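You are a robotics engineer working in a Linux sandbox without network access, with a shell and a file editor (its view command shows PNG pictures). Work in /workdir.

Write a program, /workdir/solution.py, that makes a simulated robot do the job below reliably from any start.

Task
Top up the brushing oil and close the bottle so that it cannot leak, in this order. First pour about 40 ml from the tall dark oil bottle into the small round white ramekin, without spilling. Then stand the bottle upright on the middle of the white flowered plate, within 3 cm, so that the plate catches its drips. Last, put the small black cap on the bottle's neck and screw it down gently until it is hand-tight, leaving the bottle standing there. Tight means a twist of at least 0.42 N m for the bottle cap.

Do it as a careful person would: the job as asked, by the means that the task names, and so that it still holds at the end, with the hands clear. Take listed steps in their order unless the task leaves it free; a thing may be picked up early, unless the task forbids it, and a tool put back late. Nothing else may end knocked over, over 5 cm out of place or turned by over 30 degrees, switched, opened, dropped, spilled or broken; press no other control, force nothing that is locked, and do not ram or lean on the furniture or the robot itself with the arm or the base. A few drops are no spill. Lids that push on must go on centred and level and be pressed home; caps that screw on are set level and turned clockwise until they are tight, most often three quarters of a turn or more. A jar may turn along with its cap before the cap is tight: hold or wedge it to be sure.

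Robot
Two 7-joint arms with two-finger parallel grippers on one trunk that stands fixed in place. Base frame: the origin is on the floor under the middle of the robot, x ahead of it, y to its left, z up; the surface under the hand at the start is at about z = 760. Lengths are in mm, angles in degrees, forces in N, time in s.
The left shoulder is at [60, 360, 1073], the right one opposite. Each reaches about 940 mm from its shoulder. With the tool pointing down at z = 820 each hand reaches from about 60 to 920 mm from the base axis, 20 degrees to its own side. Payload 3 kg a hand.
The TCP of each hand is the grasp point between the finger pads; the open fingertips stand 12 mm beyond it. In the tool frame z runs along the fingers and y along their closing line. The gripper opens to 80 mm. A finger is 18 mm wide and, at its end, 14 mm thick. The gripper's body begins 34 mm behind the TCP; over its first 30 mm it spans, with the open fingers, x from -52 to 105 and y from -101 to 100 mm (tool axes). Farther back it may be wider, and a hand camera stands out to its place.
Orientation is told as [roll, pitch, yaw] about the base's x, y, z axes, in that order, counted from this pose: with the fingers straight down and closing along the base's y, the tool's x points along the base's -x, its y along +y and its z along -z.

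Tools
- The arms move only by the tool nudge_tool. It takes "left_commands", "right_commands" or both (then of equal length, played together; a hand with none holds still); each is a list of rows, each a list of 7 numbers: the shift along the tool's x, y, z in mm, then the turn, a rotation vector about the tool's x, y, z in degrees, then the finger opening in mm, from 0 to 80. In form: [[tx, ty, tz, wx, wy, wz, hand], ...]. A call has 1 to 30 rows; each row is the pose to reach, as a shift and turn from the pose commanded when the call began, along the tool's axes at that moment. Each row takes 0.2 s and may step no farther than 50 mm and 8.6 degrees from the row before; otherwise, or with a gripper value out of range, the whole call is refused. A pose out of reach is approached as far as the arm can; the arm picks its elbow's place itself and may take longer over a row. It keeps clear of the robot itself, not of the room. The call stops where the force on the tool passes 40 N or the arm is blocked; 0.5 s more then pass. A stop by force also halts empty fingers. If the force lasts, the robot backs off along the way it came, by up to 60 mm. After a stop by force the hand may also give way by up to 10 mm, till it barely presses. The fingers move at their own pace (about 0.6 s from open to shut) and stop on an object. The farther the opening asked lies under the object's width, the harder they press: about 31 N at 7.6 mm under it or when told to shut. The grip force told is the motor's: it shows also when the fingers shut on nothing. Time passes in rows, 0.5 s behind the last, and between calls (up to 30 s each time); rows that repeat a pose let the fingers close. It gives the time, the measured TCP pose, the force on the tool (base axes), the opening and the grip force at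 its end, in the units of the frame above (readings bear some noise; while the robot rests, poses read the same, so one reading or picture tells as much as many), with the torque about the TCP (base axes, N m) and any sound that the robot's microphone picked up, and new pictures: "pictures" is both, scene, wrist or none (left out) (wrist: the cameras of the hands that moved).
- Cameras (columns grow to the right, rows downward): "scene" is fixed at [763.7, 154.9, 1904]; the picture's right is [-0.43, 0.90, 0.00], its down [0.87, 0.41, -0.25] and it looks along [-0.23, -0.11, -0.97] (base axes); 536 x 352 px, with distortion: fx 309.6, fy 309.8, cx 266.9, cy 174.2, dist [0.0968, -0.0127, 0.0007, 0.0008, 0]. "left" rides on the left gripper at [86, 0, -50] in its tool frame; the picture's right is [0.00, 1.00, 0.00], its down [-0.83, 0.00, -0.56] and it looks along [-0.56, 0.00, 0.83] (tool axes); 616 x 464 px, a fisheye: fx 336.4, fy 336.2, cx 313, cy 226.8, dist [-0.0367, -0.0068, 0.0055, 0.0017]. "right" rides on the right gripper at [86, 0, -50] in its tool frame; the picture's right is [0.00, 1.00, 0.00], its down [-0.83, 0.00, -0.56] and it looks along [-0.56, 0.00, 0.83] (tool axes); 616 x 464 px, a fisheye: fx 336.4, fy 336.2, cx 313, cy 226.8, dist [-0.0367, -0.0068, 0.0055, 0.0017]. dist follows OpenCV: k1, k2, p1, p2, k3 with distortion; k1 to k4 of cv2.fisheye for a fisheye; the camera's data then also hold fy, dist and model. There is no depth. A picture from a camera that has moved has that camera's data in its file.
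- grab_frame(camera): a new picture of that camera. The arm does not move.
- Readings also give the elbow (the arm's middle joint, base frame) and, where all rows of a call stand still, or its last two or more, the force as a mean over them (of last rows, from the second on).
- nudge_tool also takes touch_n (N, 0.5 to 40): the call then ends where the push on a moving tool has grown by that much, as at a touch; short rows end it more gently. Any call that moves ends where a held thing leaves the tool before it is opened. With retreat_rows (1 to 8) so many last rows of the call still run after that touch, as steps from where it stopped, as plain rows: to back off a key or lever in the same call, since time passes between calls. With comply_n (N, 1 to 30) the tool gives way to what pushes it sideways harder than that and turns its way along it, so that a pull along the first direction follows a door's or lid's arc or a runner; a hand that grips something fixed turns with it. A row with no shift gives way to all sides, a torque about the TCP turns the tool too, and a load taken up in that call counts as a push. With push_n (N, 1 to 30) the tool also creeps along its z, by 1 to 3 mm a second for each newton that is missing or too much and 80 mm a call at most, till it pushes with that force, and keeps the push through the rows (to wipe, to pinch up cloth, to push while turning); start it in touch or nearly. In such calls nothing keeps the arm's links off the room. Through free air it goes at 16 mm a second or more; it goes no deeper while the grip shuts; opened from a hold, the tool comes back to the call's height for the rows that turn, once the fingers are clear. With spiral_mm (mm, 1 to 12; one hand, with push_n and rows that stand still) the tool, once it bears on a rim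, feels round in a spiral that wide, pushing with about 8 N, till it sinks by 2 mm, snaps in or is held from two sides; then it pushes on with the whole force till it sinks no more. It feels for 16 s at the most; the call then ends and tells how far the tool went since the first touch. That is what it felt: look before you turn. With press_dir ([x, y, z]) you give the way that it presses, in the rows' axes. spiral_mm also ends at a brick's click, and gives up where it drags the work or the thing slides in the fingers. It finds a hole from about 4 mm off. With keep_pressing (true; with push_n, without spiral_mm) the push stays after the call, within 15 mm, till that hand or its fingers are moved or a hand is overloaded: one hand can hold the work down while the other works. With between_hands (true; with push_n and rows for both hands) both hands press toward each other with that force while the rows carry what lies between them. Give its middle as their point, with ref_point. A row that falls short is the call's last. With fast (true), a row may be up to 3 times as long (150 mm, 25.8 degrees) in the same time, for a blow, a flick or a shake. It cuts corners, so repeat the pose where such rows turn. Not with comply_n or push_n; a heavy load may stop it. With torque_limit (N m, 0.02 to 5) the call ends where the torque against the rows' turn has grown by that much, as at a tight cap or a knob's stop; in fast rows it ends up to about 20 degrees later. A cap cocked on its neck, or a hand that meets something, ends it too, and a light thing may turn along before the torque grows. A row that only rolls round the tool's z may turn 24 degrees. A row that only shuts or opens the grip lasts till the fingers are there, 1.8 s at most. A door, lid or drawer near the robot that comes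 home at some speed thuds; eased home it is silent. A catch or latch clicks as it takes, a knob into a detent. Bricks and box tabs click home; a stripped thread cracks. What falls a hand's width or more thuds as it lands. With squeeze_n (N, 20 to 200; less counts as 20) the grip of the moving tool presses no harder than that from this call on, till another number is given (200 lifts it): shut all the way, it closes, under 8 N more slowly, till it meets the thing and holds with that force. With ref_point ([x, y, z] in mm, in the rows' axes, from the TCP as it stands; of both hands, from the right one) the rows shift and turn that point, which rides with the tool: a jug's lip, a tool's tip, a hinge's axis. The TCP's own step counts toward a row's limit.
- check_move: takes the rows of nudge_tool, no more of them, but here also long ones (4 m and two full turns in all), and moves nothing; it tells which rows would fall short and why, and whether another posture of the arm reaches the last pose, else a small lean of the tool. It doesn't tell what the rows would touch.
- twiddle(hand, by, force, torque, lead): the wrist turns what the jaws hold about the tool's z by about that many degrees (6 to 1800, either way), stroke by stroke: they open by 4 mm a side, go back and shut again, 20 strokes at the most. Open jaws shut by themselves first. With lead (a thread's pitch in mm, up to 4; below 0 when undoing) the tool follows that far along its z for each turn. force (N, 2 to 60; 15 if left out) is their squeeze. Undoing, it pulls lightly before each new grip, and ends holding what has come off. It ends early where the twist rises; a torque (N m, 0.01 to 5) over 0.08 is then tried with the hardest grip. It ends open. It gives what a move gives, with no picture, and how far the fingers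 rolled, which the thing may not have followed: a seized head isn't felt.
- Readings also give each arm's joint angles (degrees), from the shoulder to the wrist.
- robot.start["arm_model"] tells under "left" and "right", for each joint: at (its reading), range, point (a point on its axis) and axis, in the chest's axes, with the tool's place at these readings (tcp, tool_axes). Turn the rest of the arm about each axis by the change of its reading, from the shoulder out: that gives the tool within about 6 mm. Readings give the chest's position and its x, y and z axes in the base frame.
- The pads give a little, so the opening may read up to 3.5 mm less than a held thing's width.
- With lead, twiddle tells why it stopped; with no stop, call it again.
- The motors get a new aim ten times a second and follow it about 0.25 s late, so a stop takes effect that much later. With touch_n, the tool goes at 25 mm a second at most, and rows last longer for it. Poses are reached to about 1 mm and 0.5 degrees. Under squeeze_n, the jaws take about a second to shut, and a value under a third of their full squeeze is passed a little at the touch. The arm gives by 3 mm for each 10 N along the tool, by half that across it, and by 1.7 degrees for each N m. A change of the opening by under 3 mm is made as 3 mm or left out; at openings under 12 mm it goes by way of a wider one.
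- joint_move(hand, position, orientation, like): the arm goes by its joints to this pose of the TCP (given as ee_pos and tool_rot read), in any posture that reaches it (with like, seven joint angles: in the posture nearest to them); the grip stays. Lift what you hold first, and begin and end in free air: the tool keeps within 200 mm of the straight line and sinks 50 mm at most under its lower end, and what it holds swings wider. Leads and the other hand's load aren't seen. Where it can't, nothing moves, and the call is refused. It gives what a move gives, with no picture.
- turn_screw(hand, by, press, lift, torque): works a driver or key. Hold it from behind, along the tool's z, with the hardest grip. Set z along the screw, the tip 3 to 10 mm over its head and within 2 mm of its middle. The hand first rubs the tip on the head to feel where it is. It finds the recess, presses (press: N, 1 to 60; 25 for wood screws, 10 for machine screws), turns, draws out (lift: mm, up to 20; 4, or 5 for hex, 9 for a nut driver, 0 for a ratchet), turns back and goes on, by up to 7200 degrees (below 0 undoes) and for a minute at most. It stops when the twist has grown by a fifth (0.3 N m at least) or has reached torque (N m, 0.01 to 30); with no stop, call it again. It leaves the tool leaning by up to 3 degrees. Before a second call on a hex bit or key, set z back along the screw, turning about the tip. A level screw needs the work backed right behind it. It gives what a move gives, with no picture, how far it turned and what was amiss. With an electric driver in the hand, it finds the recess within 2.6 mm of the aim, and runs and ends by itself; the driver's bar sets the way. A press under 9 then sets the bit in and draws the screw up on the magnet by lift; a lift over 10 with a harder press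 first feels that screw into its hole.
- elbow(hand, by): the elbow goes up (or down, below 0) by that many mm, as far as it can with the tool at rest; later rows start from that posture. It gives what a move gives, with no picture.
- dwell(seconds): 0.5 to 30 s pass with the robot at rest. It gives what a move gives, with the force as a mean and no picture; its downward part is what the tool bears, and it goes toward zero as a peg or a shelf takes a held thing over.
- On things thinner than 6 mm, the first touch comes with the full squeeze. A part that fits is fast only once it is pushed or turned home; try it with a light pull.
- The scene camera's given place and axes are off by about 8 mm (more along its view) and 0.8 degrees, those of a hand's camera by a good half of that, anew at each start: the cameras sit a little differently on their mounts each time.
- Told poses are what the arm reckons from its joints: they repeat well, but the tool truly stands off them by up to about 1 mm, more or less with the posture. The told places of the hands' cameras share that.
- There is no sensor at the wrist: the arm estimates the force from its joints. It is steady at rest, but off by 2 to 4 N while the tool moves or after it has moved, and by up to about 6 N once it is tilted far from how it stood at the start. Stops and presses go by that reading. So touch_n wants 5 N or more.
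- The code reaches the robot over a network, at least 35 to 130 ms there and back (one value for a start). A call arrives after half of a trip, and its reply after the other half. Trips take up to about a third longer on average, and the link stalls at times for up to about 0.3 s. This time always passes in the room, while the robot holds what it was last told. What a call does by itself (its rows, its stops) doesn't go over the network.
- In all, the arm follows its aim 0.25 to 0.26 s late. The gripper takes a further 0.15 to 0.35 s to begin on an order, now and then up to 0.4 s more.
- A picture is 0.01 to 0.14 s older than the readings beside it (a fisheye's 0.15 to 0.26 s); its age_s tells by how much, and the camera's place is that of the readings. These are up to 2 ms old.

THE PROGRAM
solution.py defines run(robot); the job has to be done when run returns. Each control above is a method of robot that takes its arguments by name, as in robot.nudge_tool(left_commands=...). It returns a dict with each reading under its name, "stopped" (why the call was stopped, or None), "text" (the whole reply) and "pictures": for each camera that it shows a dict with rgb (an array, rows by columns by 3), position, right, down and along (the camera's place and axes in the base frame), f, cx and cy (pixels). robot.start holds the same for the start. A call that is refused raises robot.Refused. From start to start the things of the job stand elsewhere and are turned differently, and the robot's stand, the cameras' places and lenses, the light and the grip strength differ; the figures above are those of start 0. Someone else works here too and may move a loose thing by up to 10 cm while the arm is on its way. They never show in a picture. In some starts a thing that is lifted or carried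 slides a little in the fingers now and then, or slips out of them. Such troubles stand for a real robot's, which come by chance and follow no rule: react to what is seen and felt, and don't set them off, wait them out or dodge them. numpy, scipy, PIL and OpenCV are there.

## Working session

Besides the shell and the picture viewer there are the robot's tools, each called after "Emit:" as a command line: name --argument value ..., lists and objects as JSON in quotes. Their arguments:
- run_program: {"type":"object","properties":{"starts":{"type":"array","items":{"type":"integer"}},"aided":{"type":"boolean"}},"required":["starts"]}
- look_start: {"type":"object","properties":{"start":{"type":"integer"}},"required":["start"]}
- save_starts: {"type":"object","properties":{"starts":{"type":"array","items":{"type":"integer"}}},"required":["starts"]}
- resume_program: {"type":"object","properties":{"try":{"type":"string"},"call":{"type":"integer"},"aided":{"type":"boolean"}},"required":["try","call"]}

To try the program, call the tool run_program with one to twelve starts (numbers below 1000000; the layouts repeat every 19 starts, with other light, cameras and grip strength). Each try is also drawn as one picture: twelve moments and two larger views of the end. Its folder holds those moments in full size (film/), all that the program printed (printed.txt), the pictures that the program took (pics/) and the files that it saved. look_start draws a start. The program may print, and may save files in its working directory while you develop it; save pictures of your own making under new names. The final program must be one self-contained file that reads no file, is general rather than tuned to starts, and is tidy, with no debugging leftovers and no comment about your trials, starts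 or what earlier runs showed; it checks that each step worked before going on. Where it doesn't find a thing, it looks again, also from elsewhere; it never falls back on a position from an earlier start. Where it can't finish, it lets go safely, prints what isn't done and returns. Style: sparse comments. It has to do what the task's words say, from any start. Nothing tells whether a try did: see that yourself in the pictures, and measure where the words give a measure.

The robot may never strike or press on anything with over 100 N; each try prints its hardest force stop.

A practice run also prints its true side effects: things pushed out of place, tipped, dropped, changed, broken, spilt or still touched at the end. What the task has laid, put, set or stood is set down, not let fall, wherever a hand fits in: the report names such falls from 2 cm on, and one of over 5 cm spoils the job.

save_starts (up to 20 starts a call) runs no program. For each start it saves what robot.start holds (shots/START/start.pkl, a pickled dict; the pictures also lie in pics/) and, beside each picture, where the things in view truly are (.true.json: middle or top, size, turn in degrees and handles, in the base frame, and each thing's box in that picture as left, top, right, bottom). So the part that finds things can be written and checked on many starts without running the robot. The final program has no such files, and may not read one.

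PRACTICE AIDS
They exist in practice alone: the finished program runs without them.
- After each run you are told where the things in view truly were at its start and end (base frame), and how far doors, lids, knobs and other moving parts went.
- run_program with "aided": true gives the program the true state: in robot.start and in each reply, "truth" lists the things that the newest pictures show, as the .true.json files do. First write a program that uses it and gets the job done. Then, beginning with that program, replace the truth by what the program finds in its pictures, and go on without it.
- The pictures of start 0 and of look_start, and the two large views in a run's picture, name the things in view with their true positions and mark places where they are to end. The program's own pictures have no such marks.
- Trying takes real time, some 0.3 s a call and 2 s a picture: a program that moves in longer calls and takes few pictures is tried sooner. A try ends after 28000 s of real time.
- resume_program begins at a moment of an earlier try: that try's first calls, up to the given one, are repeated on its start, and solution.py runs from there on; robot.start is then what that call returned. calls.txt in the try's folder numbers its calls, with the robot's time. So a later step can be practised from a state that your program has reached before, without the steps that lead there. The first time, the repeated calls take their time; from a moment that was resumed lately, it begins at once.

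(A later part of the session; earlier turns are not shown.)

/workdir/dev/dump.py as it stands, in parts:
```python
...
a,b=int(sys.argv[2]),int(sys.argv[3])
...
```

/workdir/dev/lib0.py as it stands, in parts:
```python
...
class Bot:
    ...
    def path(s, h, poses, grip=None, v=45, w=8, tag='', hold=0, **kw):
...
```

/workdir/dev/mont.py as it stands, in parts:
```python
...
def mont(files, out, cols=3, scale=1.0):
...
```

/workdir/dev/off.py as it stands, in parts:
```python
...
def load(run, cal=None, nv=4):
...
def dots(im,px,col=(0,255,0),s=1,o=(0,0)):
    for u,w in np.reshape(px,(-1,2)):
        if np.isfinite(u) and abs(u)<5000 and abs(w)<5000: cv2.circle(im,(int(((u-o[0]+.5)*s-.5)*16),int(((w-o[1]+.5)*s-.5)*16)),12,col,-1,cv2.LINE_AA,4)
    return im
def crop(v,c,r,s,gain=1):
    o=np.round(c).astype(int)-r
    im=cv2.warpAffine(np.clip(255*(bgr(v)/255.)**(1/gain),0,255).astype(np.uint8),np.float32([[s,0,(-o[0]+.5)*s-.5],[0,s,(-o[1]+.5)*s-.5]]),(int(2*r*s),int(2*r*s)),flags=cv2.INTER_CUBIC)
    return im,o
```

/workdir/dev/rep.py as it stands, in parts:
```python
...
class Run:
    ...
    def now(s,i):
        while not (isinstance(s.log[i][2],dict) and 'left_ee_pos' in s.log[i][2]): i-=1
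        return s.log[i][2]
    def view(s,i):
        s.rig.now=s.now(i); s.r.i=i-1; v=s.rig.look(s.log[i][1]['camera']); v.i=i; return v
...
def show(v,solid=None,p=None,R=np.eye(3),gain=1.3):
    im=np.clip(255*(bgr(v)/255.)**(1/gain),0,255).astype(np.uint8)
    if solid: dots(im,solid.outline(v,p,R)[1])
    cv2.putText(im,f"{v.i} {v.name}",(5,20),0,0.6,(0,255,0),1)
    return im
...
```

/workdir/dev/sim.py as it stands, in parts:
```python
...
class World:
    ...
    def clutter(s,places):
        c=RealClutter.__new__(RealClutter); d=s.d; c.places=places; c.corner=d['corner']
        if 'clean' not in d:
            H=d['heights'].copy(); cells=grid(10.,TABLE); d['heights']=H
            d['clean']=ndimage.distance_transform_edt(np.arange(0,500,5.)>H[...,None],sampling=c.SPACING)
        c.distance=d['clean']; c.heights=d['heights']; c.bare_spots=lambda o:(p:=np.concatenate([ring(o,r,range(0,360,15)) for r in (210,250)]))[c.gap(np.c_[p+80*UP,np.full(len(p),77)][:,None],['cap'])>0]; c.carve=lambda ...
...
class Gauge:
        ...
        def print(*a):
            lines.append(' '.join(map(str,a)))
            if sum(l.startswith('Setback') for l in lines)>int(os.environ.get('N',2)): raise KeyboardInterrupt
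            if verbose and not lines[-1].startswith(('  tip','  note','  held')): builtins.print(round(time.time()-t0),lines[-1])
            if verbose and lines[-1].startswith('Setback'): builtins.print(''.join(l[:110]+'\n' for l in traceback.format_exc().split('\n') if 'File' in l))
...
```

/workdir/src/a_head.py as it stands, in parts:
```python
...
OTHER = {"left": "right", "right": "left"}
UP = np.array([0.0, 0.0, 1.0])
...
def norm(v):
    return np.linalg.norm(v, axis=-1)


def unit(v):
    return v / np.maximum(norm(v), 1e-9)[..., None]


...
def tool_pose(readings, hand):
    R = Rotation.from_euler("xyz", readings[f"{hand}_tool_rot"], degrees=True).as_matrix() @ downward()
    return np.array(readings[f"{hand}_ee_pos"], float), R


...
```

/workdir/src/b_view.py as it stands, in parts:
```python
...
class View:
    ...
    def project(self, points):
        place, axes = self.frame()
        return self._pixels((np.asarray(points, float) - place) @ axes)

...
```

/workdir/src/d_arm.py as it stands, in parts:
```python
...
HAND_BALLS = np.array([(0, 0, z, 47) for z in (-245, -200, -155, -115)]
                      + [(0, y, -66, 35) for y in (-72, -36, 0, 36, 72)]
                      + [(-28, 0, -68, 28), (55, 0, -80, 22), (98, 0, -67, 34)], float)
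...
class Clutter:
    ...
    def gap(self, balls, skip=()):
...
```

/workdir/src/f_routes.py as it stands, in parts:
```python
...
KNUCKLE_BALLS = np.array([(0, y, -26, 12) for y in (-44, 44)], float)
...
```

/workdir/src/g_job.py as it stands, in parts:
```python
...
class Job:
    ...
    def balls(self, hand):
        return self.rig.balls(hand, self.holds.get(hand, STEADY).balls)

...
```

Emit:
run_program --starts '[100,106,111,112,113,114,115,116,117,118,119,120]'

```text
start 100: the program ran to its end; ended at 317 s after 217 calls; force stops 0; side effects: none; picture: runs/026_start100/film.png
truly, at the start (base frame, mm): olive oil bottle middle [748.0, -31.0, 913.0], turned 23.0 degrees; oil dish middle [345.0, -260.0, 783.0], turned -157.0 degrees; plate top [412.0, 14.0, 765.0], turned 176.0 degrees; mozzarella piece middle [571.0, -313.0, 801.0], turned -56.0 degrees; mozzarella piece middle [563.0, -342.0, 805.0], turned -89.0 degrees; square bowl middle [584.0, -285.0, 804.0], turned -90.0 degrees; pepper mill middle [720.0, 190.0, 850.0], turned -90.0 degrees; mozzarella piece middle [532.0, -295.0, 794.0], turned -80.0 degrees; mozzarella piece middle [534.0, -319.0, 795.0], turned -87.0 degrees
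truly, at the end (base frame, mm): olive oil bottle middle [417.0, 14.0, 918.0], turned 73.0 degrees; oil dish middle [345.0, -260.0, 783.0], turned -157.0 degrees; plate top [412.0, 14.0, 765.0], turned 176.0 degrees; bottle cap middle [417.0, 14.0, 1066.0], turned -116.0 degrees; mozzarella piece middle [571.0, -313.0, 801.0], turned -56.0 degrees; mozzarella piece middle [563.0, -342.0, 805.0], turned -89.0 degrees; square bowl middle [584.0, -285.0, 804.0], turned -90.0 degrees; pepper mill middle [720.0, 190.0, 850.0], turned -90.0 degrees; mozzarella piece middle [532.0, -295.0, 794.0], turned -80.0 degrees; mozzarella piece middle [534.0, -319.0, 795.0], turned -87.0 degrees
Poured 42 ml.
The bottle stands 1 mm from the plate's middle.
The cap is tight at 0.60 N m after 350 degrees.
The bottle stands 4 mm from the plate's middle.
Done.
real 1575

start 106: the program ran to its end; ended at 618 s after 401 calls; force stops 0; side effects: none; picture: runs/026_start106/film.png
truly, at the start (base frame, mm): olive oil bottle middle [797.0, -65.0, 913.0], turned 45.0 degrees; oil dish middle [403.0, -442.0, 783.0], turned -42.0 degrees; plate top [494.0, -72.0, 765.0], turned -93.0 degrees; pepper mill middle [770.0, 140.0, 850.0], turned -90.0 degrees
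truly, at the end (base frame, mm): olive oil bottle middle [498.0, -75.0, 918.0], turned -15.0 degrees; oil dish middle [403.0, -442.0, 783.0], turned -42.0 degrees; bottle cap middle [498.0, -75.0, 1066.0], turned 20.0 degrees; pepper mill middle [770.0, 140.0, 850.0], turned -90.0 degrees
Poured 39 ml.
The bottle stands 2 mm from the plate's middle.
Setback in the step 'screw the cap on': the cap slipped from the fingers.
Setback in the step 'screw the cap on': the cap is out of reach.
The bottle stands 3 mm from the plate's middle.
The cap is tight at 0.60 N m after 313 degrees.
The bottle stands 2 mm from the plate's middle.
Done.
real 1996

start 111: the program ran to its end; ended at 318 s after 233 calls; force stops 0; side effects: none; picture: runs/026_start111/film.png
truly, at the start (base frame, mm): olive oil bottle middle [833.0, -80.0, 913.0], turned 14.0 degrees; oil dish middle [314.0, 33.0, 783.0], turned 12.0 degrees; plate top [525.0, 12.0, 765.0], turned -60.0 degrees; pepper mill middle [770.0, 190.0, 850.0], turned -90.0 degrees; salt shaker middle [790.0, 260.0, 804.0], turned -90.0 degrees; flour spoon middle [675.0, 260.0, 769.0], turned -87.0 degrees; square bowl middle [634.0, -285.0, 804.0], turned -90.0 degrees; mozzarella piece middle [621.0, -313.0, 801.0], turned -56.0 degrees; mozzarella piece middle [613.0, -342.0, 805.0], turned -89.0 degrees; mozzarella piece middle [582.0, -295.0, 794.0], turned -80.0 degrees; mozzarella piece middle [603.0, -292.0, 791.0], turned -92.0 degrees; mozzarella piece middle [599.0, -265.0, 790.0], turned -100.0 degrees; mozzarella piece middle [660.0, -320.0, 795.0], turned -106.0 degrees; mozzarella piece middle [584.0, -319.0, 795.0], turned -87.0 degrees; mozzarella piece middle [638.0, -348.0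, 798.0], turned -91.0 degrees
truly, at the end (base frame, mm): olive oil bottle middle [525.0, 7.0, 918.0], turned 45.0 degrees; oil dish middle [314.0, 33.0, 783.0], turned 12.0 degrees; plate top [525.0, 12.0, 765.0], turned -60.0 degrees; bottle cap middle [525.0, 7.0, 1066.0], turned -87.0 degrees; pepper mill middle [770.0, 190.0, 850.0], turned -90.0 degrees; salt shaker middle [790.0, 260.0, 804.0], turned -90.0 degrees; flour spoon middle [675.0, 260.0, 769.0], turned -87.0 degrees; square bowl middle [634.0, -285.0, 804.0], turned -90.0 degrees; mozzarella piece middle [621.0, -313.0, 801.0], turned -56.0 degrees; mozzarella piece middle [613.0, -342.0, 805.0], turned -89.0 degrees; mozzarella piece middle [582.0, -295.0, 794.0], turned -80.0 degrees; mozzarella piece middle [603.0, -292.0, 791.0], turned -92.0 degrees; mozzarella piece middle [599.0, -265.0, 790.0], turned -100.0 degrees; mozzarella piece middle [660.0, -320.0, 795.0], turned -106.0 degrees; mozzarella piece middle [584.0, -319.0, 795.0], turned -87.0 degrees
Poured 39 ml.
The bottle stands 4 mm from the plate's middle.
The cap is tight at 0.60 N m after 345 degrees.
The bottle stands 6 mm from the plate's middle.
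Done.
real 1558

start 112: the program ran to its end; ended at 315 s after 217 calls; force stops 0; side effects: none; picture: runs/026_start112/film.png
truly, at the start (base frame, mm): olive oil bottle middle [827.0, -59.0, 913.0], turned 3.0 degrees; oil dish middle [280.0, -297.0, 783.0], turned -174.0 degrees; plate top [441.0, -86.0, 765.0], turned -113.0 degrees
truly, at the end (base frame, mm): olive oil bottle middle [440.0, -88.0, 918.0], turned 0.0 degrees; oil dish middle [280.0, -297.0, 783.0], turned -174.0 degrees; bottle cap middle [440.0, -88.0, 1066.0], turned -80.0 degrees
Poured 38 ml.
The bottle stands 2 mm from the plate's middle.
The cap is tight at 0.60 N m after 332 degrees.
The bottle stands 4 mm from the plate's middle.
Done.
real 1579

start 113: the program ran to its end; ended at 395 s after 273 calls; force stops 0; side effects: none; picture: runs/026_start113/film.png
truly, at the start (base frame, mm): olive oil bottle middle [800.0, -24.0, 913.0], turned -148.0 degrees; oil dish middle [292.0, -72.0, 783.0], turned -68.0 degrees; plate top [556.0, 10.0, 765.0], turned 143.0 degrees
truly, at the end (base frame, mm): olive oil bottle middle [553.0, 8.0, 918.0], turned -139.0 degrees; oil dish middle [292.0, -72.0, 783.0], turned -68.0 degrees; bottle cap middle [553.0, 8.0, 1066.0], turned -6.0 degrees
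Poured 40 ml.
The bottle stands 3 mm from the plate's middle.
The cap is tight at 0.60 N m after 366 degrees.
The bottle stands 5 mm from the plate's middle.
Done.
real 1705

start 114: the program ran to its end; ended at 305 s after 203 calls; force stops 0; side effects: none; picture: runs/026_start114/film.png
truly, at the start (base frame, mm): olive oil bottle middle [745.0, 185.0, 913.0], turned -22.0 degrees; oil dish middle [384.0, -246.0, 783.0], turned 65.0 degrees; plate top [385.0, 54.0, 765.0], turned -171.0 degrees; mozzarella piece middle [664.0, -192.0, 805.0], turned -89.0 degrees; mozzarella piece middle [671.0, -163.0, 801.0], turned -56.0 degrees; mozzarella piece middle [632.0, -144.0, 794.0], turned -80.0 degrees; mozzarella piece middle [634.0, -169.0, 795.0], turned -87.0 degrees; square bowl middle [684.0, -135.0, 804.0], turned -90.0 degrees; mozzarella piece middle [688.0, -198.0, 798.0], turned -91.0 degrees; mozzarella piece middle [653.0, -142.0, 791.0], turned -92.0 degrees
truly, at the end (base frame, mm): olive oil bottle middle [386.0, 55.0, 918.0], turned 15.0 degrees; oil dish middle [384.0, -246.0, 783.0], turned 65.0 degrees; plate top [385.0, 54.0, 765.0], turned -171.0 degrees; bottle cap middle [386.0, 55.0, 1066.0], turned -53.0 degrees; mozzarella piece middle [664.0, -192.0, 805.0], turned -89.0 degrees; mozzarella piece middle [671.0, -163.0, 801.0], turned -56.0 degrees; mozzarella piece middle [632.0, -144.0, 794.0], turned -80.0 degrees; mozzarella piece middle [634.0, -169.0, 795.0], turned -87.0 degrees; square bowl middle [684.0, -135.0, 804.0], turned -90.0 degrees; mozzarella piece middle [688.0, -198.0, 798.0], turned -91.0 degrees; mozzarella piece middle [653.0, -142.0, 791.0], turned -92.0 degrees
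truly, parts that move: oven power switch turns from 0 (shut) to 90 (open) degrees: 0 at the start, 0 to 0 on the way, 0 at the end
Poured 39 ml.
The bottle stands 2 mm from the plate's middle.
The cap is tight at 0.60 N m after 342 degrees.
The bottle stands 1 mm from the plate's middle.
Done.
real 1568

start 115: the program ran to its end; ended at 336 s after 237 calls; force stops 0; side effects: none; picture: runs/026_start115/film.png
truly, at the start (base frame, mm): olive oil bottle middle [811.0, -42.0, 913.0], turned 139.0 degrees; oil dish middle [440.0, -475.0, 783.0], turned 171.0 degrees; plate top [442.0, -88.0, 765.0], turned -10.0 degrees
truly, at the end (base frame, mm): olive oil bottle middle [442.0, -89.0, 918.0], turned -105.0 degrees; oil dish middle [440.0, -475.0, 783.0], turned 171.0 degrees; bottle cap middle [442.0, -89.0, 1066.0], turned -3.0 degrees
Poured 38 ml.
The bottle stands 3 mm from the plate's middle.
The cap is tight at 0.60 N m after 341 degrees.
The bottle stands 2 mm from the plate's middle.
Done.
real 1572

start 116: the program ran to its end; ended at 351 s after 240 calls; force stops 0; side effects: none; picture: runs/026_start116/film.png
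truly, at the start (base frame, mm): olive oil bottle middle [832.0, -59.0, 913.0], turned -128.0 degrees; oil dish middle [380.0, -202.0, 783.0], turned 36.0 degrees; plate top [606.0, 11.0, 765.0], turned -155.0 degrees; mozzarella piece middle [621.0, -313.0, 801.0], turned -56.0 degrees; mozzarella piece middle [613.0, -342.0, 805.0], turned -89.0 degrees; square bowl middle [634.0, -285.0, 804.0], turned -90.0 degrees
truly, at the end (base frame, mm): olive oil bottle middle [608.0, 12.0, 918.0], turned -135.0 degrees; oil dish middle [380.0, -202.0, 783.0], turned 36.0 degrees; bottle cap middle [608.0, 12.0, 1066.0], turned -2.0 degrees; mozzarella piece middle [621.0, -313.0, 801.0], turned -56.0 degrees; mozzarella piece middle [613.0, -342.0, 805.0], turned -89.0 degrees; square bowl middle [634.0, -285.0, 804.0], turned -90.0 degrees
Poured 39 ml.
The bottle stands 3 mm from the plate's middle.
The cap is tight at 0.60 N m after 356 degrees.
The bottle stands 4 mm from the plate's middle.
Done.
real 1588

start 117: the program ran to its end; ended at 673 s after 440 calls; force stops 10, the hardest at 55 N; side effects: none; picture: runs/026_start117/film.png
truly, at the start (base frame, mm): olive oil bottle middle [761.0, -32.0, 913.0], turned 8.0 degrees; oil dish middle [228.0, -378.0, 783.0], turned 108.0 degrees; plate top [304.0, -152.0, 765.0], turned -9.0 degrees; mozzarella piece middle [571.0, -363.0, 801.0], turned -56.0 degrees; mozzarella piece middle [532.0, -344.0, 794.0], turned -80.0 degrees; square bowl middle [584.0, -335.0, 804.0], turned -90.0 degrees; mozzarella piece middle [564.0, -392.0, 805.0], turned -89.0 degrees; mozzarella piece middle [534.0, -369.0, 795.0], turned -87.0 degrees; mozzarella piece middle [549.0, -314.0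, 790.0], turned -100.0 degrees; mozzarella piece middle [553.0, -342.0, 791.0], turned -92.0 degrees; mozzarella piece middle [588.0, -398.0, 798.0], turned -91.0 degrees; mozzarella piece middle [610.0, -370.0, 795.0], turned -106.0 degrees; mozzarella piece middle [578.0, -363.0, 786.0], turned -84.0 degrees; mozzarella piece middle [563.0, -335.0, 778.0], turned -104.0 degrees; mozzarella piece middle [547.0, -385.0, 784.0], turned -98.0 degrees; mozzarella piece middle [620.0, -343.0, 787.0], turned -174.0 degrees
truly, at the end (base frame, mm): olive oil bottle middle [308.0, -148.0, 918.0], turned 180.0 degrees; oil dish middle [228.0, -378.0, 783.0], turned 108.0 degrees; mozzarella piece middle [571.0, -363.0, 801.0], turned -56.0 degrees; mozzarella piece middle [532.0, -344.0, 794.0], turned -80.0 degrees; square bowl middle [584.0, -335.0, 804.0], turned -90.0 degrees; mozzarella piece middle [564.0, -392.0, 805.0], turned -89.0 degrees; mozzarella piece middle [534.0, -369.0, 795.0], turned -87.0 degrees; mozzarella piece middle [549.0, -314.0, 790.0], turned -100.0 degrees; mozzarella piece middle [553.0, -342.0, 791.0], turned -92.0 degrees; mozzarella piece middle [588.0, -398.0, 798.0], turned -91.0 degrees; mozzarella piece middle [610.0, -370.0, 795.0], turned -106.0 degrees; mozzarella piece middle [578.0, -363.0, 786.0], turned -84.0 degrees; mozzarella piece middle [563.0, -335.0, 778.0], turned -104.0 degrees; mozzarella piece middle [547.0, -385.0, 784.0], turned -98.0 degrees; mozzarella piece middle [620.0, -343.0, 787.0], turned -174.0 degrees
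Poured 40 ml.
The bottle stands 4 mm from the plate's middle.
Setback in the step 'screw the cap on': the cap slipped from the fingers.
Setback in the step 'screw the cap on': the right arm was stopped: stopped in row 4 (right hand): the force on the tool passed its limit at 51 N (the readings are from after the stop); the commanded pose is now the measured one.
Setback in the step 'screw the cap on': the right arm was stopped: stopped in row 4 (right hand): the force on the tool passed its limit at 52 N (the readings are from after the stop); the commanded pose is now the measured one.
Setback in the step 'screw the cap on': the right arm was stopped: stopped in row 4 (right hand): the force on the tool passed its limit at 53 N (the readings are from after the stop); the commanded pose is now the measured one.
Setback in the step 'screw the cap on': the right arm was stopped: stopped in row 4 (right hand): the force on the tool passed its limit at 46 N (the readings are from after the stop); the commanded pose is now the measured one.
Setback in the step 'screw the cap on': the right arm was stopped: stopped in row 4 (right hand): the force on the tool passed its limit at 54 N (the readings are from after the stop); the commanded pose is now the measured one.
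Setback in the step 'screw the cap on': the right arm was stopped: stopped in row 4 (right hand): the force on the tool passed its limit at 51 N (the readings are from after the stop); the commanded pose is now the measured one.
Setback in the step 'screw the cap on': the right arm was stopped: stopped in row 4 (right hand): the force on the tool passed its limit at 49 N (the readings are from after the stop); the commanded pose is now the measured one.
Setback in the step 'screw the cap on': the right arm was stopped: stopped in row 4 (right hand): the force on the tool passed its limit at 49 N (the readings are from after the stop); the commanded pose is now the measured one.
Setback in the step 'screw the cap on': the right arm was stopped: stopped in row 4 (right hand): the force on the tool passed its limit at 55 N (the readings are from after the stop); the commanded pose is now the measured one.
Setback in the step 'screw the cap on': the right arm was stopped: stopped in row 4 (right hand): the force on the tool passed its limit at 48 N (the readings are from after the stop); the commanded pose is now the measured one.
Not done: screw the cap on.
real 1963

start 118: the program ran to its end; ended at 316 s after 218 calls; force stops 0; side effects: none; picture: runs/026_start118/film.png
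truly, at the start (base frame, mm): olive oil bottle middle [735.0, -17.0, 913.0], turned -110.0 degrees; oil dish middle [311.0, -171.0, 783.0], turned 83.0 degrees; plate top [516.0, -37.0, 765.0], turned -100.0 degrees
truly, at the end (base frame, mm): olive oil bottle middle [513.0, -40.0, 918.0], turned -15.0 degrees; oil dish middle [311.0, -171.0, 783.0], turned 83.0 degrees; bottle cap middle [513.0, -40.0, 1066.0], turned -88.0 degrees
Poured 40 ml.
The bottle stands 2 mm from the plate's middle.
The cap is tight at 0.60 N m after 339 degrees.
The bottle stands 5 mm from the plate's middle.
Done.
real 1555

start 119: the program ran to its end; ended at 306 s after 217 calls; force stops 0; side effects: none; picture: runs/026_start119/film.png
truly, at the start (base frame, mm): olive oil bottle middle [748.0, -31.0, 913.0], turned 23.0 degrees; oil dish middle [345.0, -260.0, 783.0], turned -157.0 degrees; plate top [412.0, 14.0, 765.0], turned 176.0 degrees
truly, at the end (base frame, mm): olive oil bottle middle [417.0, 18.0, 918.0], turned 72.0 degrees; oil dish middle [345.0, -260.0, 783.0], turned -157.0 degrees; plate top [412.0, 14.0, 765.0], turned 176.0 degrees; bottle cap middle [417.0, 18.0, 1066.0], turned -118.0 degrees
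Poured 40 ml.
The bottle stands 3 mm from the plate's middle.
The cap is tight at 0.60 N m after 366 degrees.
The bottle stands 2 mm from the plate's middle.
Done.
real 1419

start 120: the program ran to its end; ended at 346 s after 236 calls; force stops 0; side effects: none; picture: runs/026_start120/film.png
truly, at the start (base frame, mm): olive oil bottle middle [828.0, 52.0, 913.0], turned 112.0 degrees; oil dish middle [336.0, -211.0, 783.0], turned -105.0 degrees; plate top [628.0, 92.0, 765.0], turned -91.0 degrees
truly, at the end (base frame, mm): olive oil bottle middle [629.0, 89.0, 918.0], turned 120.0 degrees; oil dish middle [336.0, -211.0, 783.0], turned -105.0 degrees; bottle cap middle [629.0, 89.0, 1066.0], turned -164.0 degrees
Poured 40 ml.
The bottle stands 0 mm from the plate's middle.
The cap is tight at 0.60 N m after 348 degrees.
The bottle stands 3 mm from the plate's middle.
Done.
real 1521
```

```bash
cd /workdir; grep -v -E ' tip | held ' runs/026_start117/debug.txt | sed -n 27,62p | cut -c1-170; cat dev/dump.py | head -20
```

```text
[58]   note bottle (array([762.4, -32.6]), 0.99, 208)
[63]   plan 5 5 1.4 [ 308.1 -517.1  867.3 -240.    98.    40. ]
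[73]   note ramekin (array([ 227.1, -380.5]), 0.94, 58)
[76]   note ramekin (array([ 226.9, -380.5]), 0.92, 58)
[87]   slid
[105]   slid
[158] Poured 40 ml.
[158]   plan 3 3 0.07 [ 304.2 -151.8 1043.  -180.     0.     0. ]
[165]   note plate (array([ 303.6, -152.7]), 0.95, 61)
[167]   note plate (array([ 303.3, -152.6]), 0.89, 57)
[169]   set down bottle stopped in row 7 (right hand): the force on the tool changed by as much as was asked; the  [ 303.8 -152.5  922.3]
[172]   note bottle (array([ 307.4, -151.5]), 0.76, 149)
[172] The bottle stands 4 mm from the plate's middle.
[181]   hollow 0.01 265
[181]   note cap (array([752.2,  30.2]), 1.0, 63)
[181]   steady option left -89.90231189564935 0.21 1.12 1.85
[184]   grasp left 188.0 [ 307.4 -151.5  918.   -89.9    0.     0. ] 0.21
[198]   note bottle (array([ 307.2, -145.9]), 0.76, 294)
[201]   note bottle (array([ 308.8, -146. ]), 0.69, 306)
[204]   note bottle (array([ 308.4, -146. ]), 0.68, 271)
[207]   note bottle (array([ 308.4, -145.9]), 0.72, 245)
[209]   note bottle (array([ 305.3, -145.4]), 0.96, 187)
[211]   note plate (array([ 302.4, -148.9]), 0.89, 55)
[214]   cap plan right 1.45 [ 0.   0.  16.5] [752.2  30.2 960.   80.    0.    0. ] [ 308.4 -145.4 1061.    40.     0.     0. ] [0. 0. 1.]
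[215]   hollow -0.0 257
[215]   note cap (array([750.6,  32. ]), 1.0, 68)
[217]   hollow 0.01 159
[217]   note cap (array([750.6,  31.3]), 1.0, 67)
[219]   hollow -0.0 119
[219]   note cap (array([750.5,  30.9]), 1.0, 69)
[222] Setback in the step 'screw the cap on': the cap slipped from the fingers.
[237]   hollow -0.01 272
[237]   note cap (array([699.4,  93.4]), 0.99, 66)
[239]   hollow -0.04 258
[239]   note cap (array([698.4,  92.9]), 0.98, 64)
[239]   steady option left -89.9 0.2 3.6 4.42
import pickle,sys,numpy as np
np.set_printoptions(precision=1,suppress=True,linewidth=200)
log=pickle.load(open(f'/workdir/runs/{sys.argv[1]}/log.pkl','rb'))
a,b=int(sys.argv[2]),int(sys.argv[3])
for i in range(a,min(b+1,len(log))):
    n,k,o=log[i]
    if isinstance(o,str): print(i,n,'REFUSED',o[:200]); continue
    if n=='grab_frame': print(i,'pic',k['camera']); continue
    h=k.get('hand') or ('left' if 'left_commands' in k else 'right')
    rows=k.get(h+'_commands'); opts={x:y for x,y in k.items() if not x.endswith('commands') and x not in('hand','position','orientation','like')}
    print(i,n[:6],h[0],o['clock'],(len(rows),np.array(rows[-1])) if rows else '',opts or '','->',o[h+'_ee_pos'],o[h+'_tool_rot'],'F',o[h+'_contact_force'],'w',o[h+'_gripper_width'],'q',np.round(o[h+'_joint angles']).astype(int),(o['stopped'] or '')[:150])
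```

View /workdir/runs/026_start117/film.png

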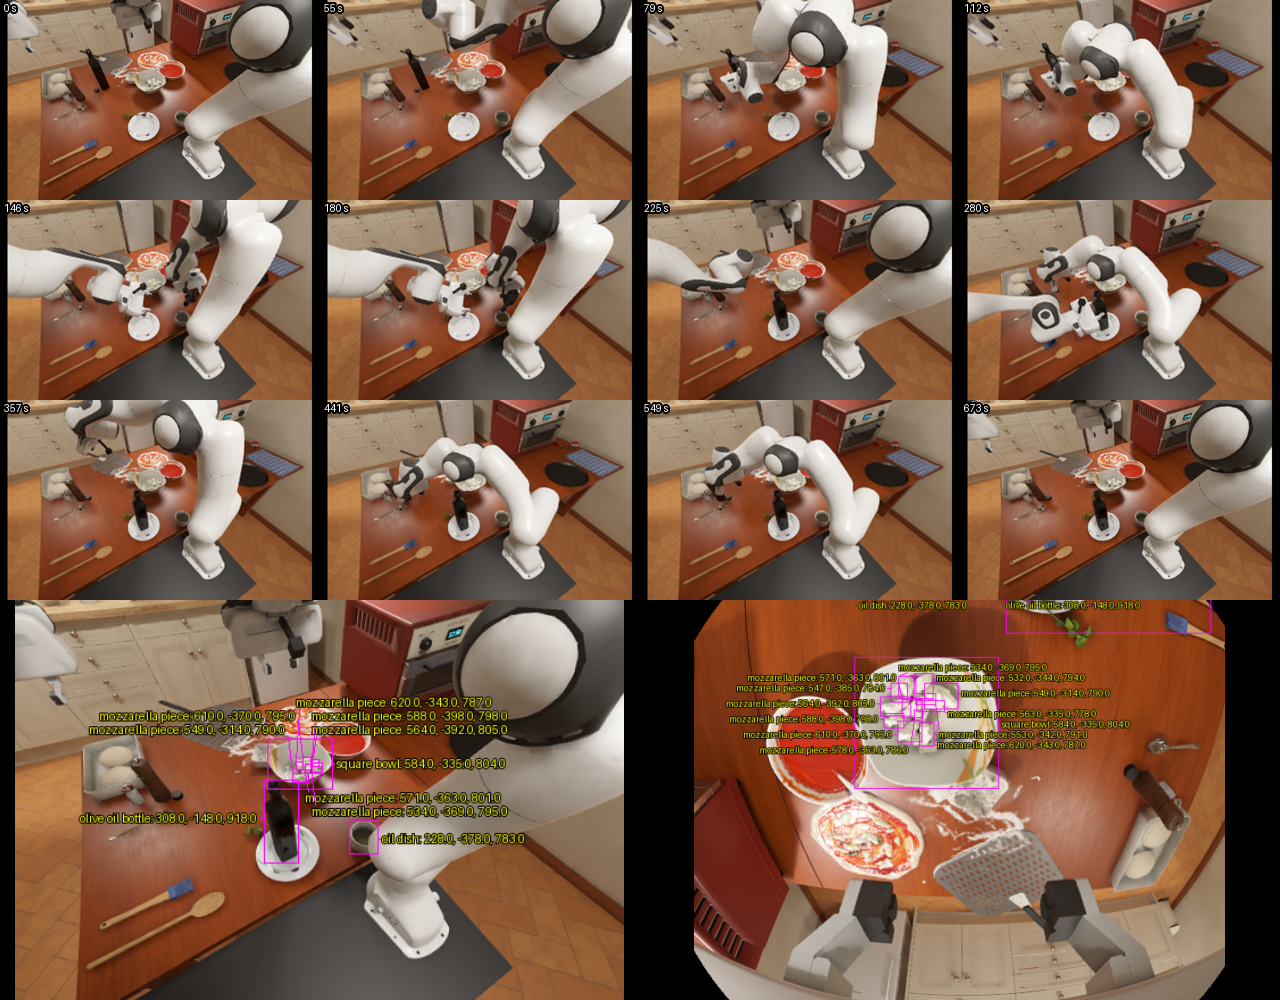

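```bash
cd /workdir && grep -v -E ' tip | held |hollow' runs/026_start117/debug.txt | sed -n '14,26p;57,68p' | cut -c1-150; grep held runs/026_start117/debug.txt | head -4;  python3 dev/dump.py 026_start117 250 264 | grep -v joint_ | cut -c1-260; python3 dev/dump.py 026_start117 220 222 | cut -c1-330
```

```text
[23]   note bottle (array([761.6, -29.3]), 0.89, 403)
[26]   note bottle (array([762.2, -30.2]), 0.88, 362)
[29]   note bottle (array([761.9, -30.5]), 0.9, 315)
[32]   note bottle (array([761.3, -30.4]), 0.91, 312)
[34]   note bottle (array([761.9, -33.3]), 1.0, 211)
[38]   set down bottle stopped in row 6 (right hand): the force on the tool changed by as much as was asked; the  [762.8 -35.1 910.3]
[41]   note bottle (array([762.6, -32.9]), 1.0, 221)
[41]   grasp right 134.0 [762.6 -32.9 913.    4.2   0.    0. ] 1.6
[47]   note bottle (array([762., -29.]), 0.92, 414)
[50]   note bottle (array([762.1, -29.5]), 0.98, 400)
[53]   note bottle (array([761.8, -29.8]), 0.98, 346)
[56]   note bottle (array([761.3, -29.6]), 0.79, 271)
[58]   note bottle (array([762.4, -32.6]), 0.99, 208)
[244]   note cap (array([700.7,  95.9]), 0.97, 64)
[246]   note cap (array([700.5,  94.9]), 0.87, 59)
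[247] Setback in the step 'screw the cap on': the right arm was stopped: stopped in row 4 (right hand): the force on the tool passed its limit at 51 N
[256]   note cap (array([699.2,  95.8]), 1.0, 59)
[256]   steady option left -89.9 0.2 4.42 5.28
[260]   cap plan right 5.19 [ 0.  0. 17.] [699.2  95.8 960.   70.    0.    0. ] [505.2 -94.5 760.   70.    0.    0. ] [0. 0. 1.]
[261]   note cap (array([700.6,  94.4]), 0.91, 50)
[263]   note cap (array([700.6,  94.8]), 0.88, 60)
[265]   note cap (array([700.5,  95. ]), 0.7, 47)
[266] Setback in the step 'screw the cap on': the right arm was stopped: stopped in row 4 (right hand): the force on the tool passed its limit at 52 N
[277]   note cap (array([698. ,  95.9]), 1.0, 61)
[277]   steady option left -89.9 0.2 4.31 5.17
[37]   held [169.5   4.3  -4.5   0.1   1.5] [0.84, 0.55, 0.88] 175
[61]   held [135.8   5.1  -4.1  -0.2   2.8] [0.82, 0.83, 0.72, 0.57, 0.43] 170
[63]   held [134.3   5.1  -2.9   0.    2.7] [0.81, 0.74, 0.55, 0.41, 0.35] 150
[75]   held [140.3   7.7   3.4  -1.7   0.7] [0.98] 120
256 pic right
261 pic right
262 nudge_ r 361.7 (10, array([ 45.4,  -1.1, 100. ,  -0.1,   0.1,  -0. ,  54. ]))  -> [700.6, 94.6, 867.1] [-0.1, -24.1, 70.0] F [1.6, 0.2, 0.4] w 53.8 q [ 24  49  13  83  11  30 -48] 
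263 pic right
264 nudge_ r 363.7 (6, array([22.4,  0.2, 50.4, -0.1,  0.1, -0. , 54. ]))  -> [701.0, 94.2, 816.3] [-0.2, -24.6, 70.0] F [1.4, -3.9, 4.6] w 53.8 q [ 24  55  13  81  11  26 -49] 
220 nudge_ r 281.9 (5, array([11.2, -0. , 33.2, -0. ,  0. , -0. , 54. ]))  -> [750.8, 30.8, 775.9] [-0.3, -18.0, 80.1] F [2.6, -1.2, -0.1] w 54.1 q [ 19  64  13  66   4  40 -60] 
221 nudge_ r 283.9 (4, array([0., 0., 0., 0., 0., 0., 0.]))  -> [750.8, 30.8, 775.9] [-0.3, -18.0, 80.1] F [2.5, -1.0, 0.1] w 32.6 q [ 19  64  13  66   4  40 -60] 
222 nudge_ r 286.1 (30, array([ 126.9,  404.8, -419.8,   -6.2,   -0. ,  -19. ,    0. ]))  -> [751.3, 30.9, 988.3] [-0.5, -18.1, 80.0] F [0.4, -1.6, 0.0] w 0.0 q [ 17  46  15  68   4  56 -55] stopped in row 9 (right hand): the held thing left the tool; the commanded pose is now the measured one
```

```bash
cd /workdir && export OMP_NUM_THREADS=1 OPENBLAS_NUM_THREADS=1; python3 dev/dump.py 026_start117 266 267 | cut -c1-300; grep 'mill' runs/026_start117/debug.txt; cat > dev/t48.py <<'EOF'
exec(open('dev/rep.py').read())
import builtins; print=lambda *a:None
r=Run('026_start117'); ims=[show(r.view(i)) for i in (256,263,265)]
mont(ims,'tmp/a.png',3,.85)
o=r.now(266); builtins.print(o['right_torque'],o['right_contact_force'])
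for i in (264,266):
    r.rig.now=r.now(i); B=r.rig.balls('right',KNUCKLE_BALLS); builtins.print(r.rig.clutter.gap(B[:,None],['cap','bottle']).round())
EOF
python3 dev/t48.py; ls runs/026_start117/film
```

```text
266 nudge_ r 365.8 (5, array([14.1,  0.2, 32. , -0. ,  0. ,  0. , 54. ]))  -> [703.6, 97.9, 811.1] [-2.1, -27.9, 71.1] F [2.5, -1.8, -1.8] w 53.8 q [ 22  56  16  82  11  21 -51] stopped in row 4 (right hand): the force on the tool passed its limit at 52 N (the readings are from after the stop); the 
267 nudge_ r 367.8 (7, array([-42.1,  -2.9, -79.5,   0. ,   0. ,   0. ,  54. ]))  -> [705.9, 97.2, 904.1] [-2.1, -27.2, 70.9] F [1.9, -0.9, -0.2] w 53.8 q [ 22  46  15  84  10  29 -48] 
[14]   note mill (array([720.4, 140.8]), 0.85, 718)
[0.18, 0.16, 0.08] [2.5, -1.8, -1.8]
[303. 246. 291. 301. 315. 270. 252. 265. 207. 112. 131. 124.  84.  47.  23.  41.  22.  15.  24.  45.  -3.  83.  41.  34.  37.]
[300. 244. 284. 299. 306. 260. 242. 261. 204. 111. 132. 124.  84.  48.  25.  40.  21.  14.  24.  45.  -3.  74.  30.  32.  34.]
00_0s.png
01_55s.png
02_79s.png
03_112s.png
04_146s.png
05_180s.png
06_225s.png
07_280s.png
08_357s.png
09_441s.png
10_549s.png
11_673s.png
```

View /workdir/tmp/a.png

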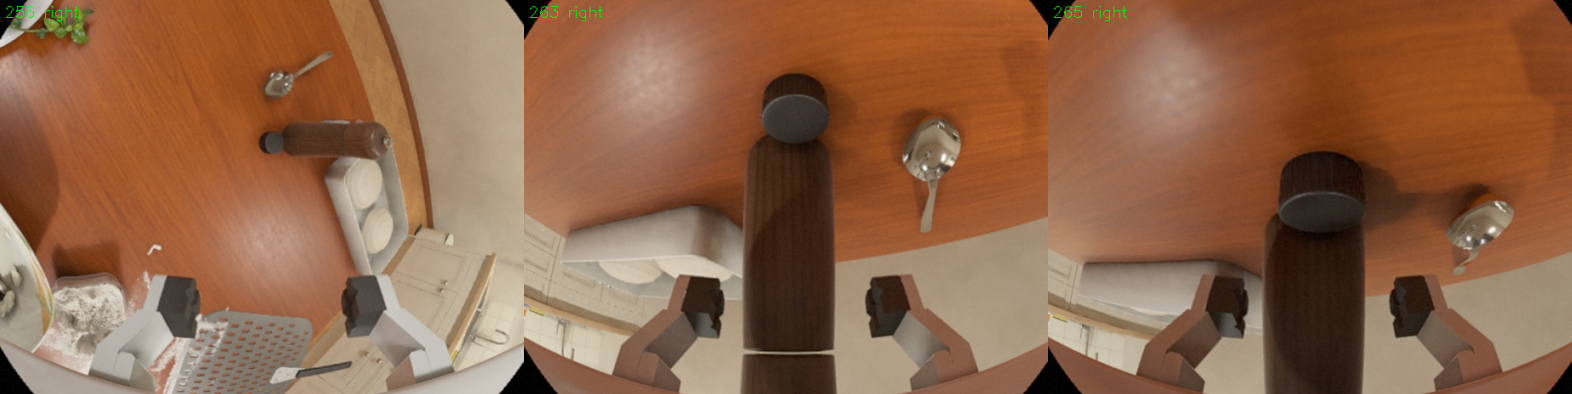

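```bash
cd /workdir && export OMP_NUM_THREADS=1 OPENBLAS_NUM_THREADS=1; cat > dev/t49.py <<'EOF'
exec(open('dev/rep.py').read())
import builtins; print=lambda *a:None
if not os.path.exists('tmp/sideviews.pkl'):
    C=[]
    for f in sorted(glob.glob('runs/025*/log.pkl')):
        L=pickle.load(open(f,'rb')); now=L[0][2]
        for i,(n,k,o) in enumerate(L):
            if isinstance(o,dict) and 'left_ee_pos' in o: now=o
            if n=='grab_frame':
                h=k['camera']; pic=o['pictures'][h]; p,R=tool_pose(now,OTHER[h]); c=p+R@[-50,0,-120]; d=c-pic['position']
                if unit(d)@pic['along']>.82 and unit(d)@pic['down']<.15: C.append((abs(unit(d)@R[:,1])-norm(d)/1500,(unit(d)@R[:,0])*.7-(unit(d)@R[:,2])*.7-norm(d)/1500,f[5:-8],i))
    pickle.dump(C,open('tmp/sideviews.pkl','wb'))
C=pickle.load(open('tmp/sideviews.pkl','rb')); ims=[]
for key in (0,1):
  seen=[]
  for c in sorted(C,key=lambda c:-c[key]):
    if c[2] in seen: continue
    seen.append(c[2]); r=Run(c[2]); v=r.view(c[3]); p,R=tool_pose(r.now(c[3]),OTHER[v.name]); mid=p+R@[-10,0,-110]; rad=int(336*160/norm(mid-v.place)); s=230/rad
    im,o=crop(v,v.project(mid),rad,s,1.2); im=cv2.resize(im,(460,460))
    for b in HAND_BALLS:
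        q=p+R@b[:3]; u=unit(q-v.place); e=unit(np.cross(u,UP)); a=np.radians(np.arange(0,360,12))[:,None]
        dots(im,v.project(q+b[3]*(np.cos(a)*e+np.sin(a)*np.cross(u,e))),s=s,o=o)
    for x in (-60,-80,-100):
        for z in range(-160,-50,20):
            u,w=(v.project(p+R@[x,0,z])-o+.5)*s; cv2.circle(im,(int(u),int(w)),2,(255,0,0) if z!=-100 else (0,0,255),-1)
    ims.append(im)
    if len(seen)==3: break
mont(ims,'tmp/a.png',3)
EOF
python3 dev/t49.py
```

```text
(no output)
```

View /workdir/tmp/a.png

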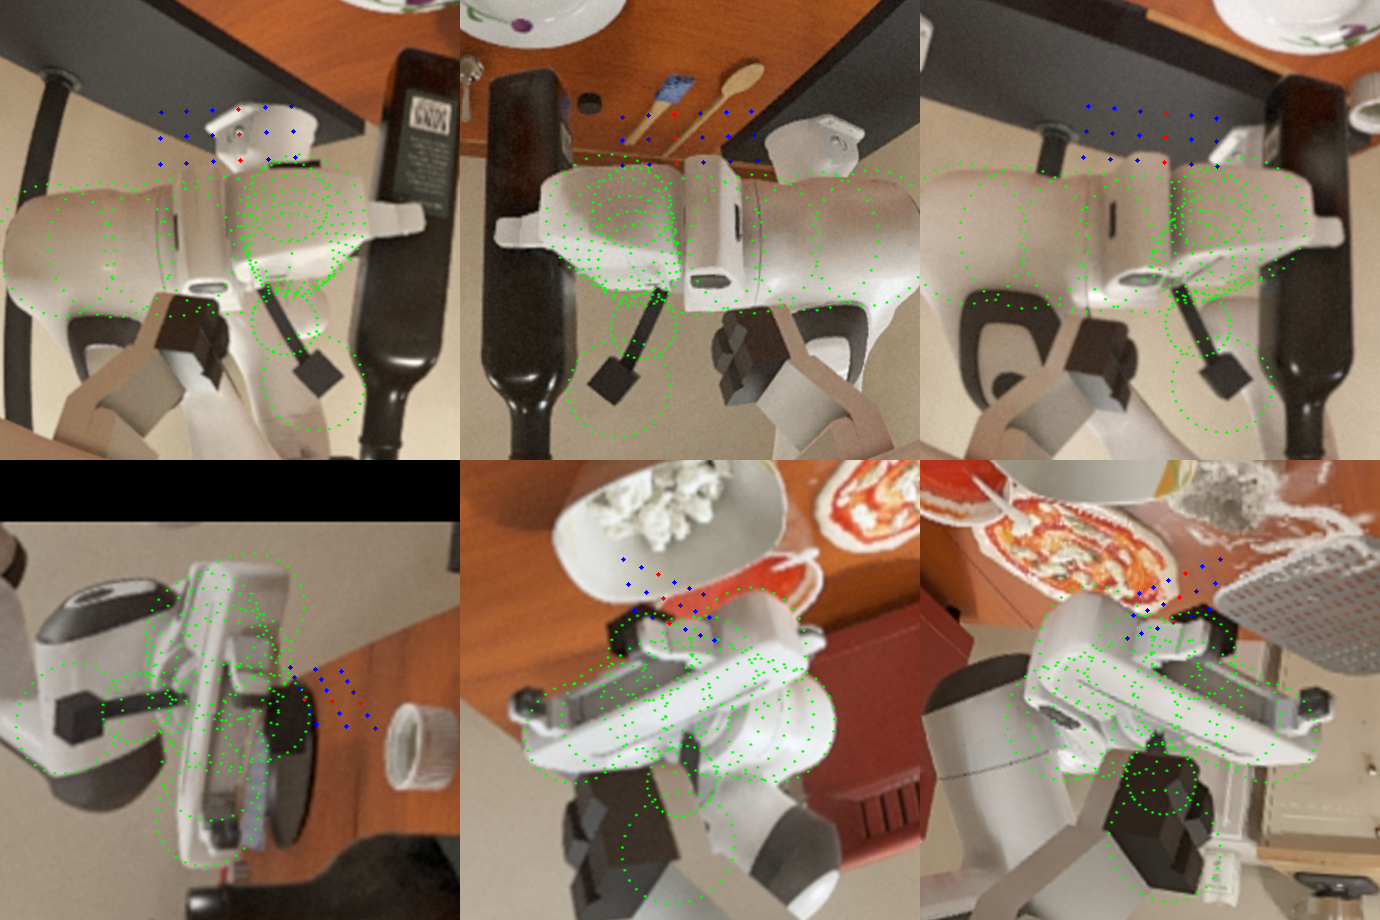

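```bash
cd /workdir && export OMP_NUM_THREADS=1 OPENBLAS_NUM_THREADS=1; cat > dev/t50.py <<'EOF'
exec(open('dev/rep.py').read())
import builtins; print=lambda *a:None
if not os.path.exists('tmp/sideviews2.pkl'):
    C=[]
    for f in sorted(glob.glob('runs/02[1-6]*/log.pkl')):
        L=pickle.load(open(f,'rb')); now=L[0][2]
        for i,(n,k,o) in enumerate(L):
            if isinstance(o,dict) and 'left_ee_pos' in o: now=o
            if n=='grab_frame':
                h=k['camera']; pic=o['pictures'][h]; p,R=tool_pose(now,OTHER[h]); c=p+R@[-45,0,-70]; d=c-pic['position']
                if unit(d)@pic['along']>.68 and -.5<unit(d)@pic['down']<.2: C.append((unit(d)@R,norm(d),f[5:-8],i))
    pickle.dump(C,open('tmp/sideviews2.pkl','wb'))
C=[c for c in pickle.load(open('tmp/sideviews2.pkl','rb')) if c[2][:3] not in('022','023')]; ims=[]
for key in (lambda c:c[0][0]-c[1]/700,lambda c:-3*abs(c[0][0]-.15)-c[1]/700-abs(c[0][2])):
  seen=[]
  for c in sorted(C,key=key,reverse=True):
    if c[2] in seen or any(norm(c[0]-s)<.15 for s in seen if not isinstance(s,str)): continue
    seen+=[c[2],tuple(c[0])]; r=Run(c[2]); v=r.view(c[3]); p,R=tool_pose(r.now(c[3]),OTHER[v.name]); mid=p+R@[-10,0,-80]; rad=int(336*130/norm(mid-v.place)); s=230/rad; builtins.print(c,v.name)
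    im,o=crop(v,v.project(mid),rad,s,1.0); im=cv2.resize(im,(460,460))
    for x in (-32,-52):
        for z in range(-120,-30,20):
            u,w=(v.project(p+R@[x,0,z])-o+.5)*s; cv2.circle(im,(int(u),int(w)),2,(255,0,0) if z!=-40 else (0,0,255),-1)
    ims.append(im)
    if len(seen)==6: break
mont(ims,'tmp/a.png',3)
EOF
python3 dev/t50.py
```

```text
(array([ 0.87, -0.44, -0.23]), np.float64(319.5244406882975), '026_start112', 169) right
(array([ 0.86,  0.46, -0.22]), np.float64(315.6702021880753), '021_start47', 285) right
(array([ 0.78,  0.59, -0.19]), np.float64(290.11609295146206), '024_start60', 162) left
(array([ 0.15,  0.87, -0.46]), np.float64(431.46970979804877), '025_start106', 188) right
(array([-0.15, -0.99,  0.05]), np.float64(348.8878727898594), '025_start107', 25) right
(array([-0.15, -0.98, -0.12]), np.float64(381.89731269618954), '021_start47', 63) right
```

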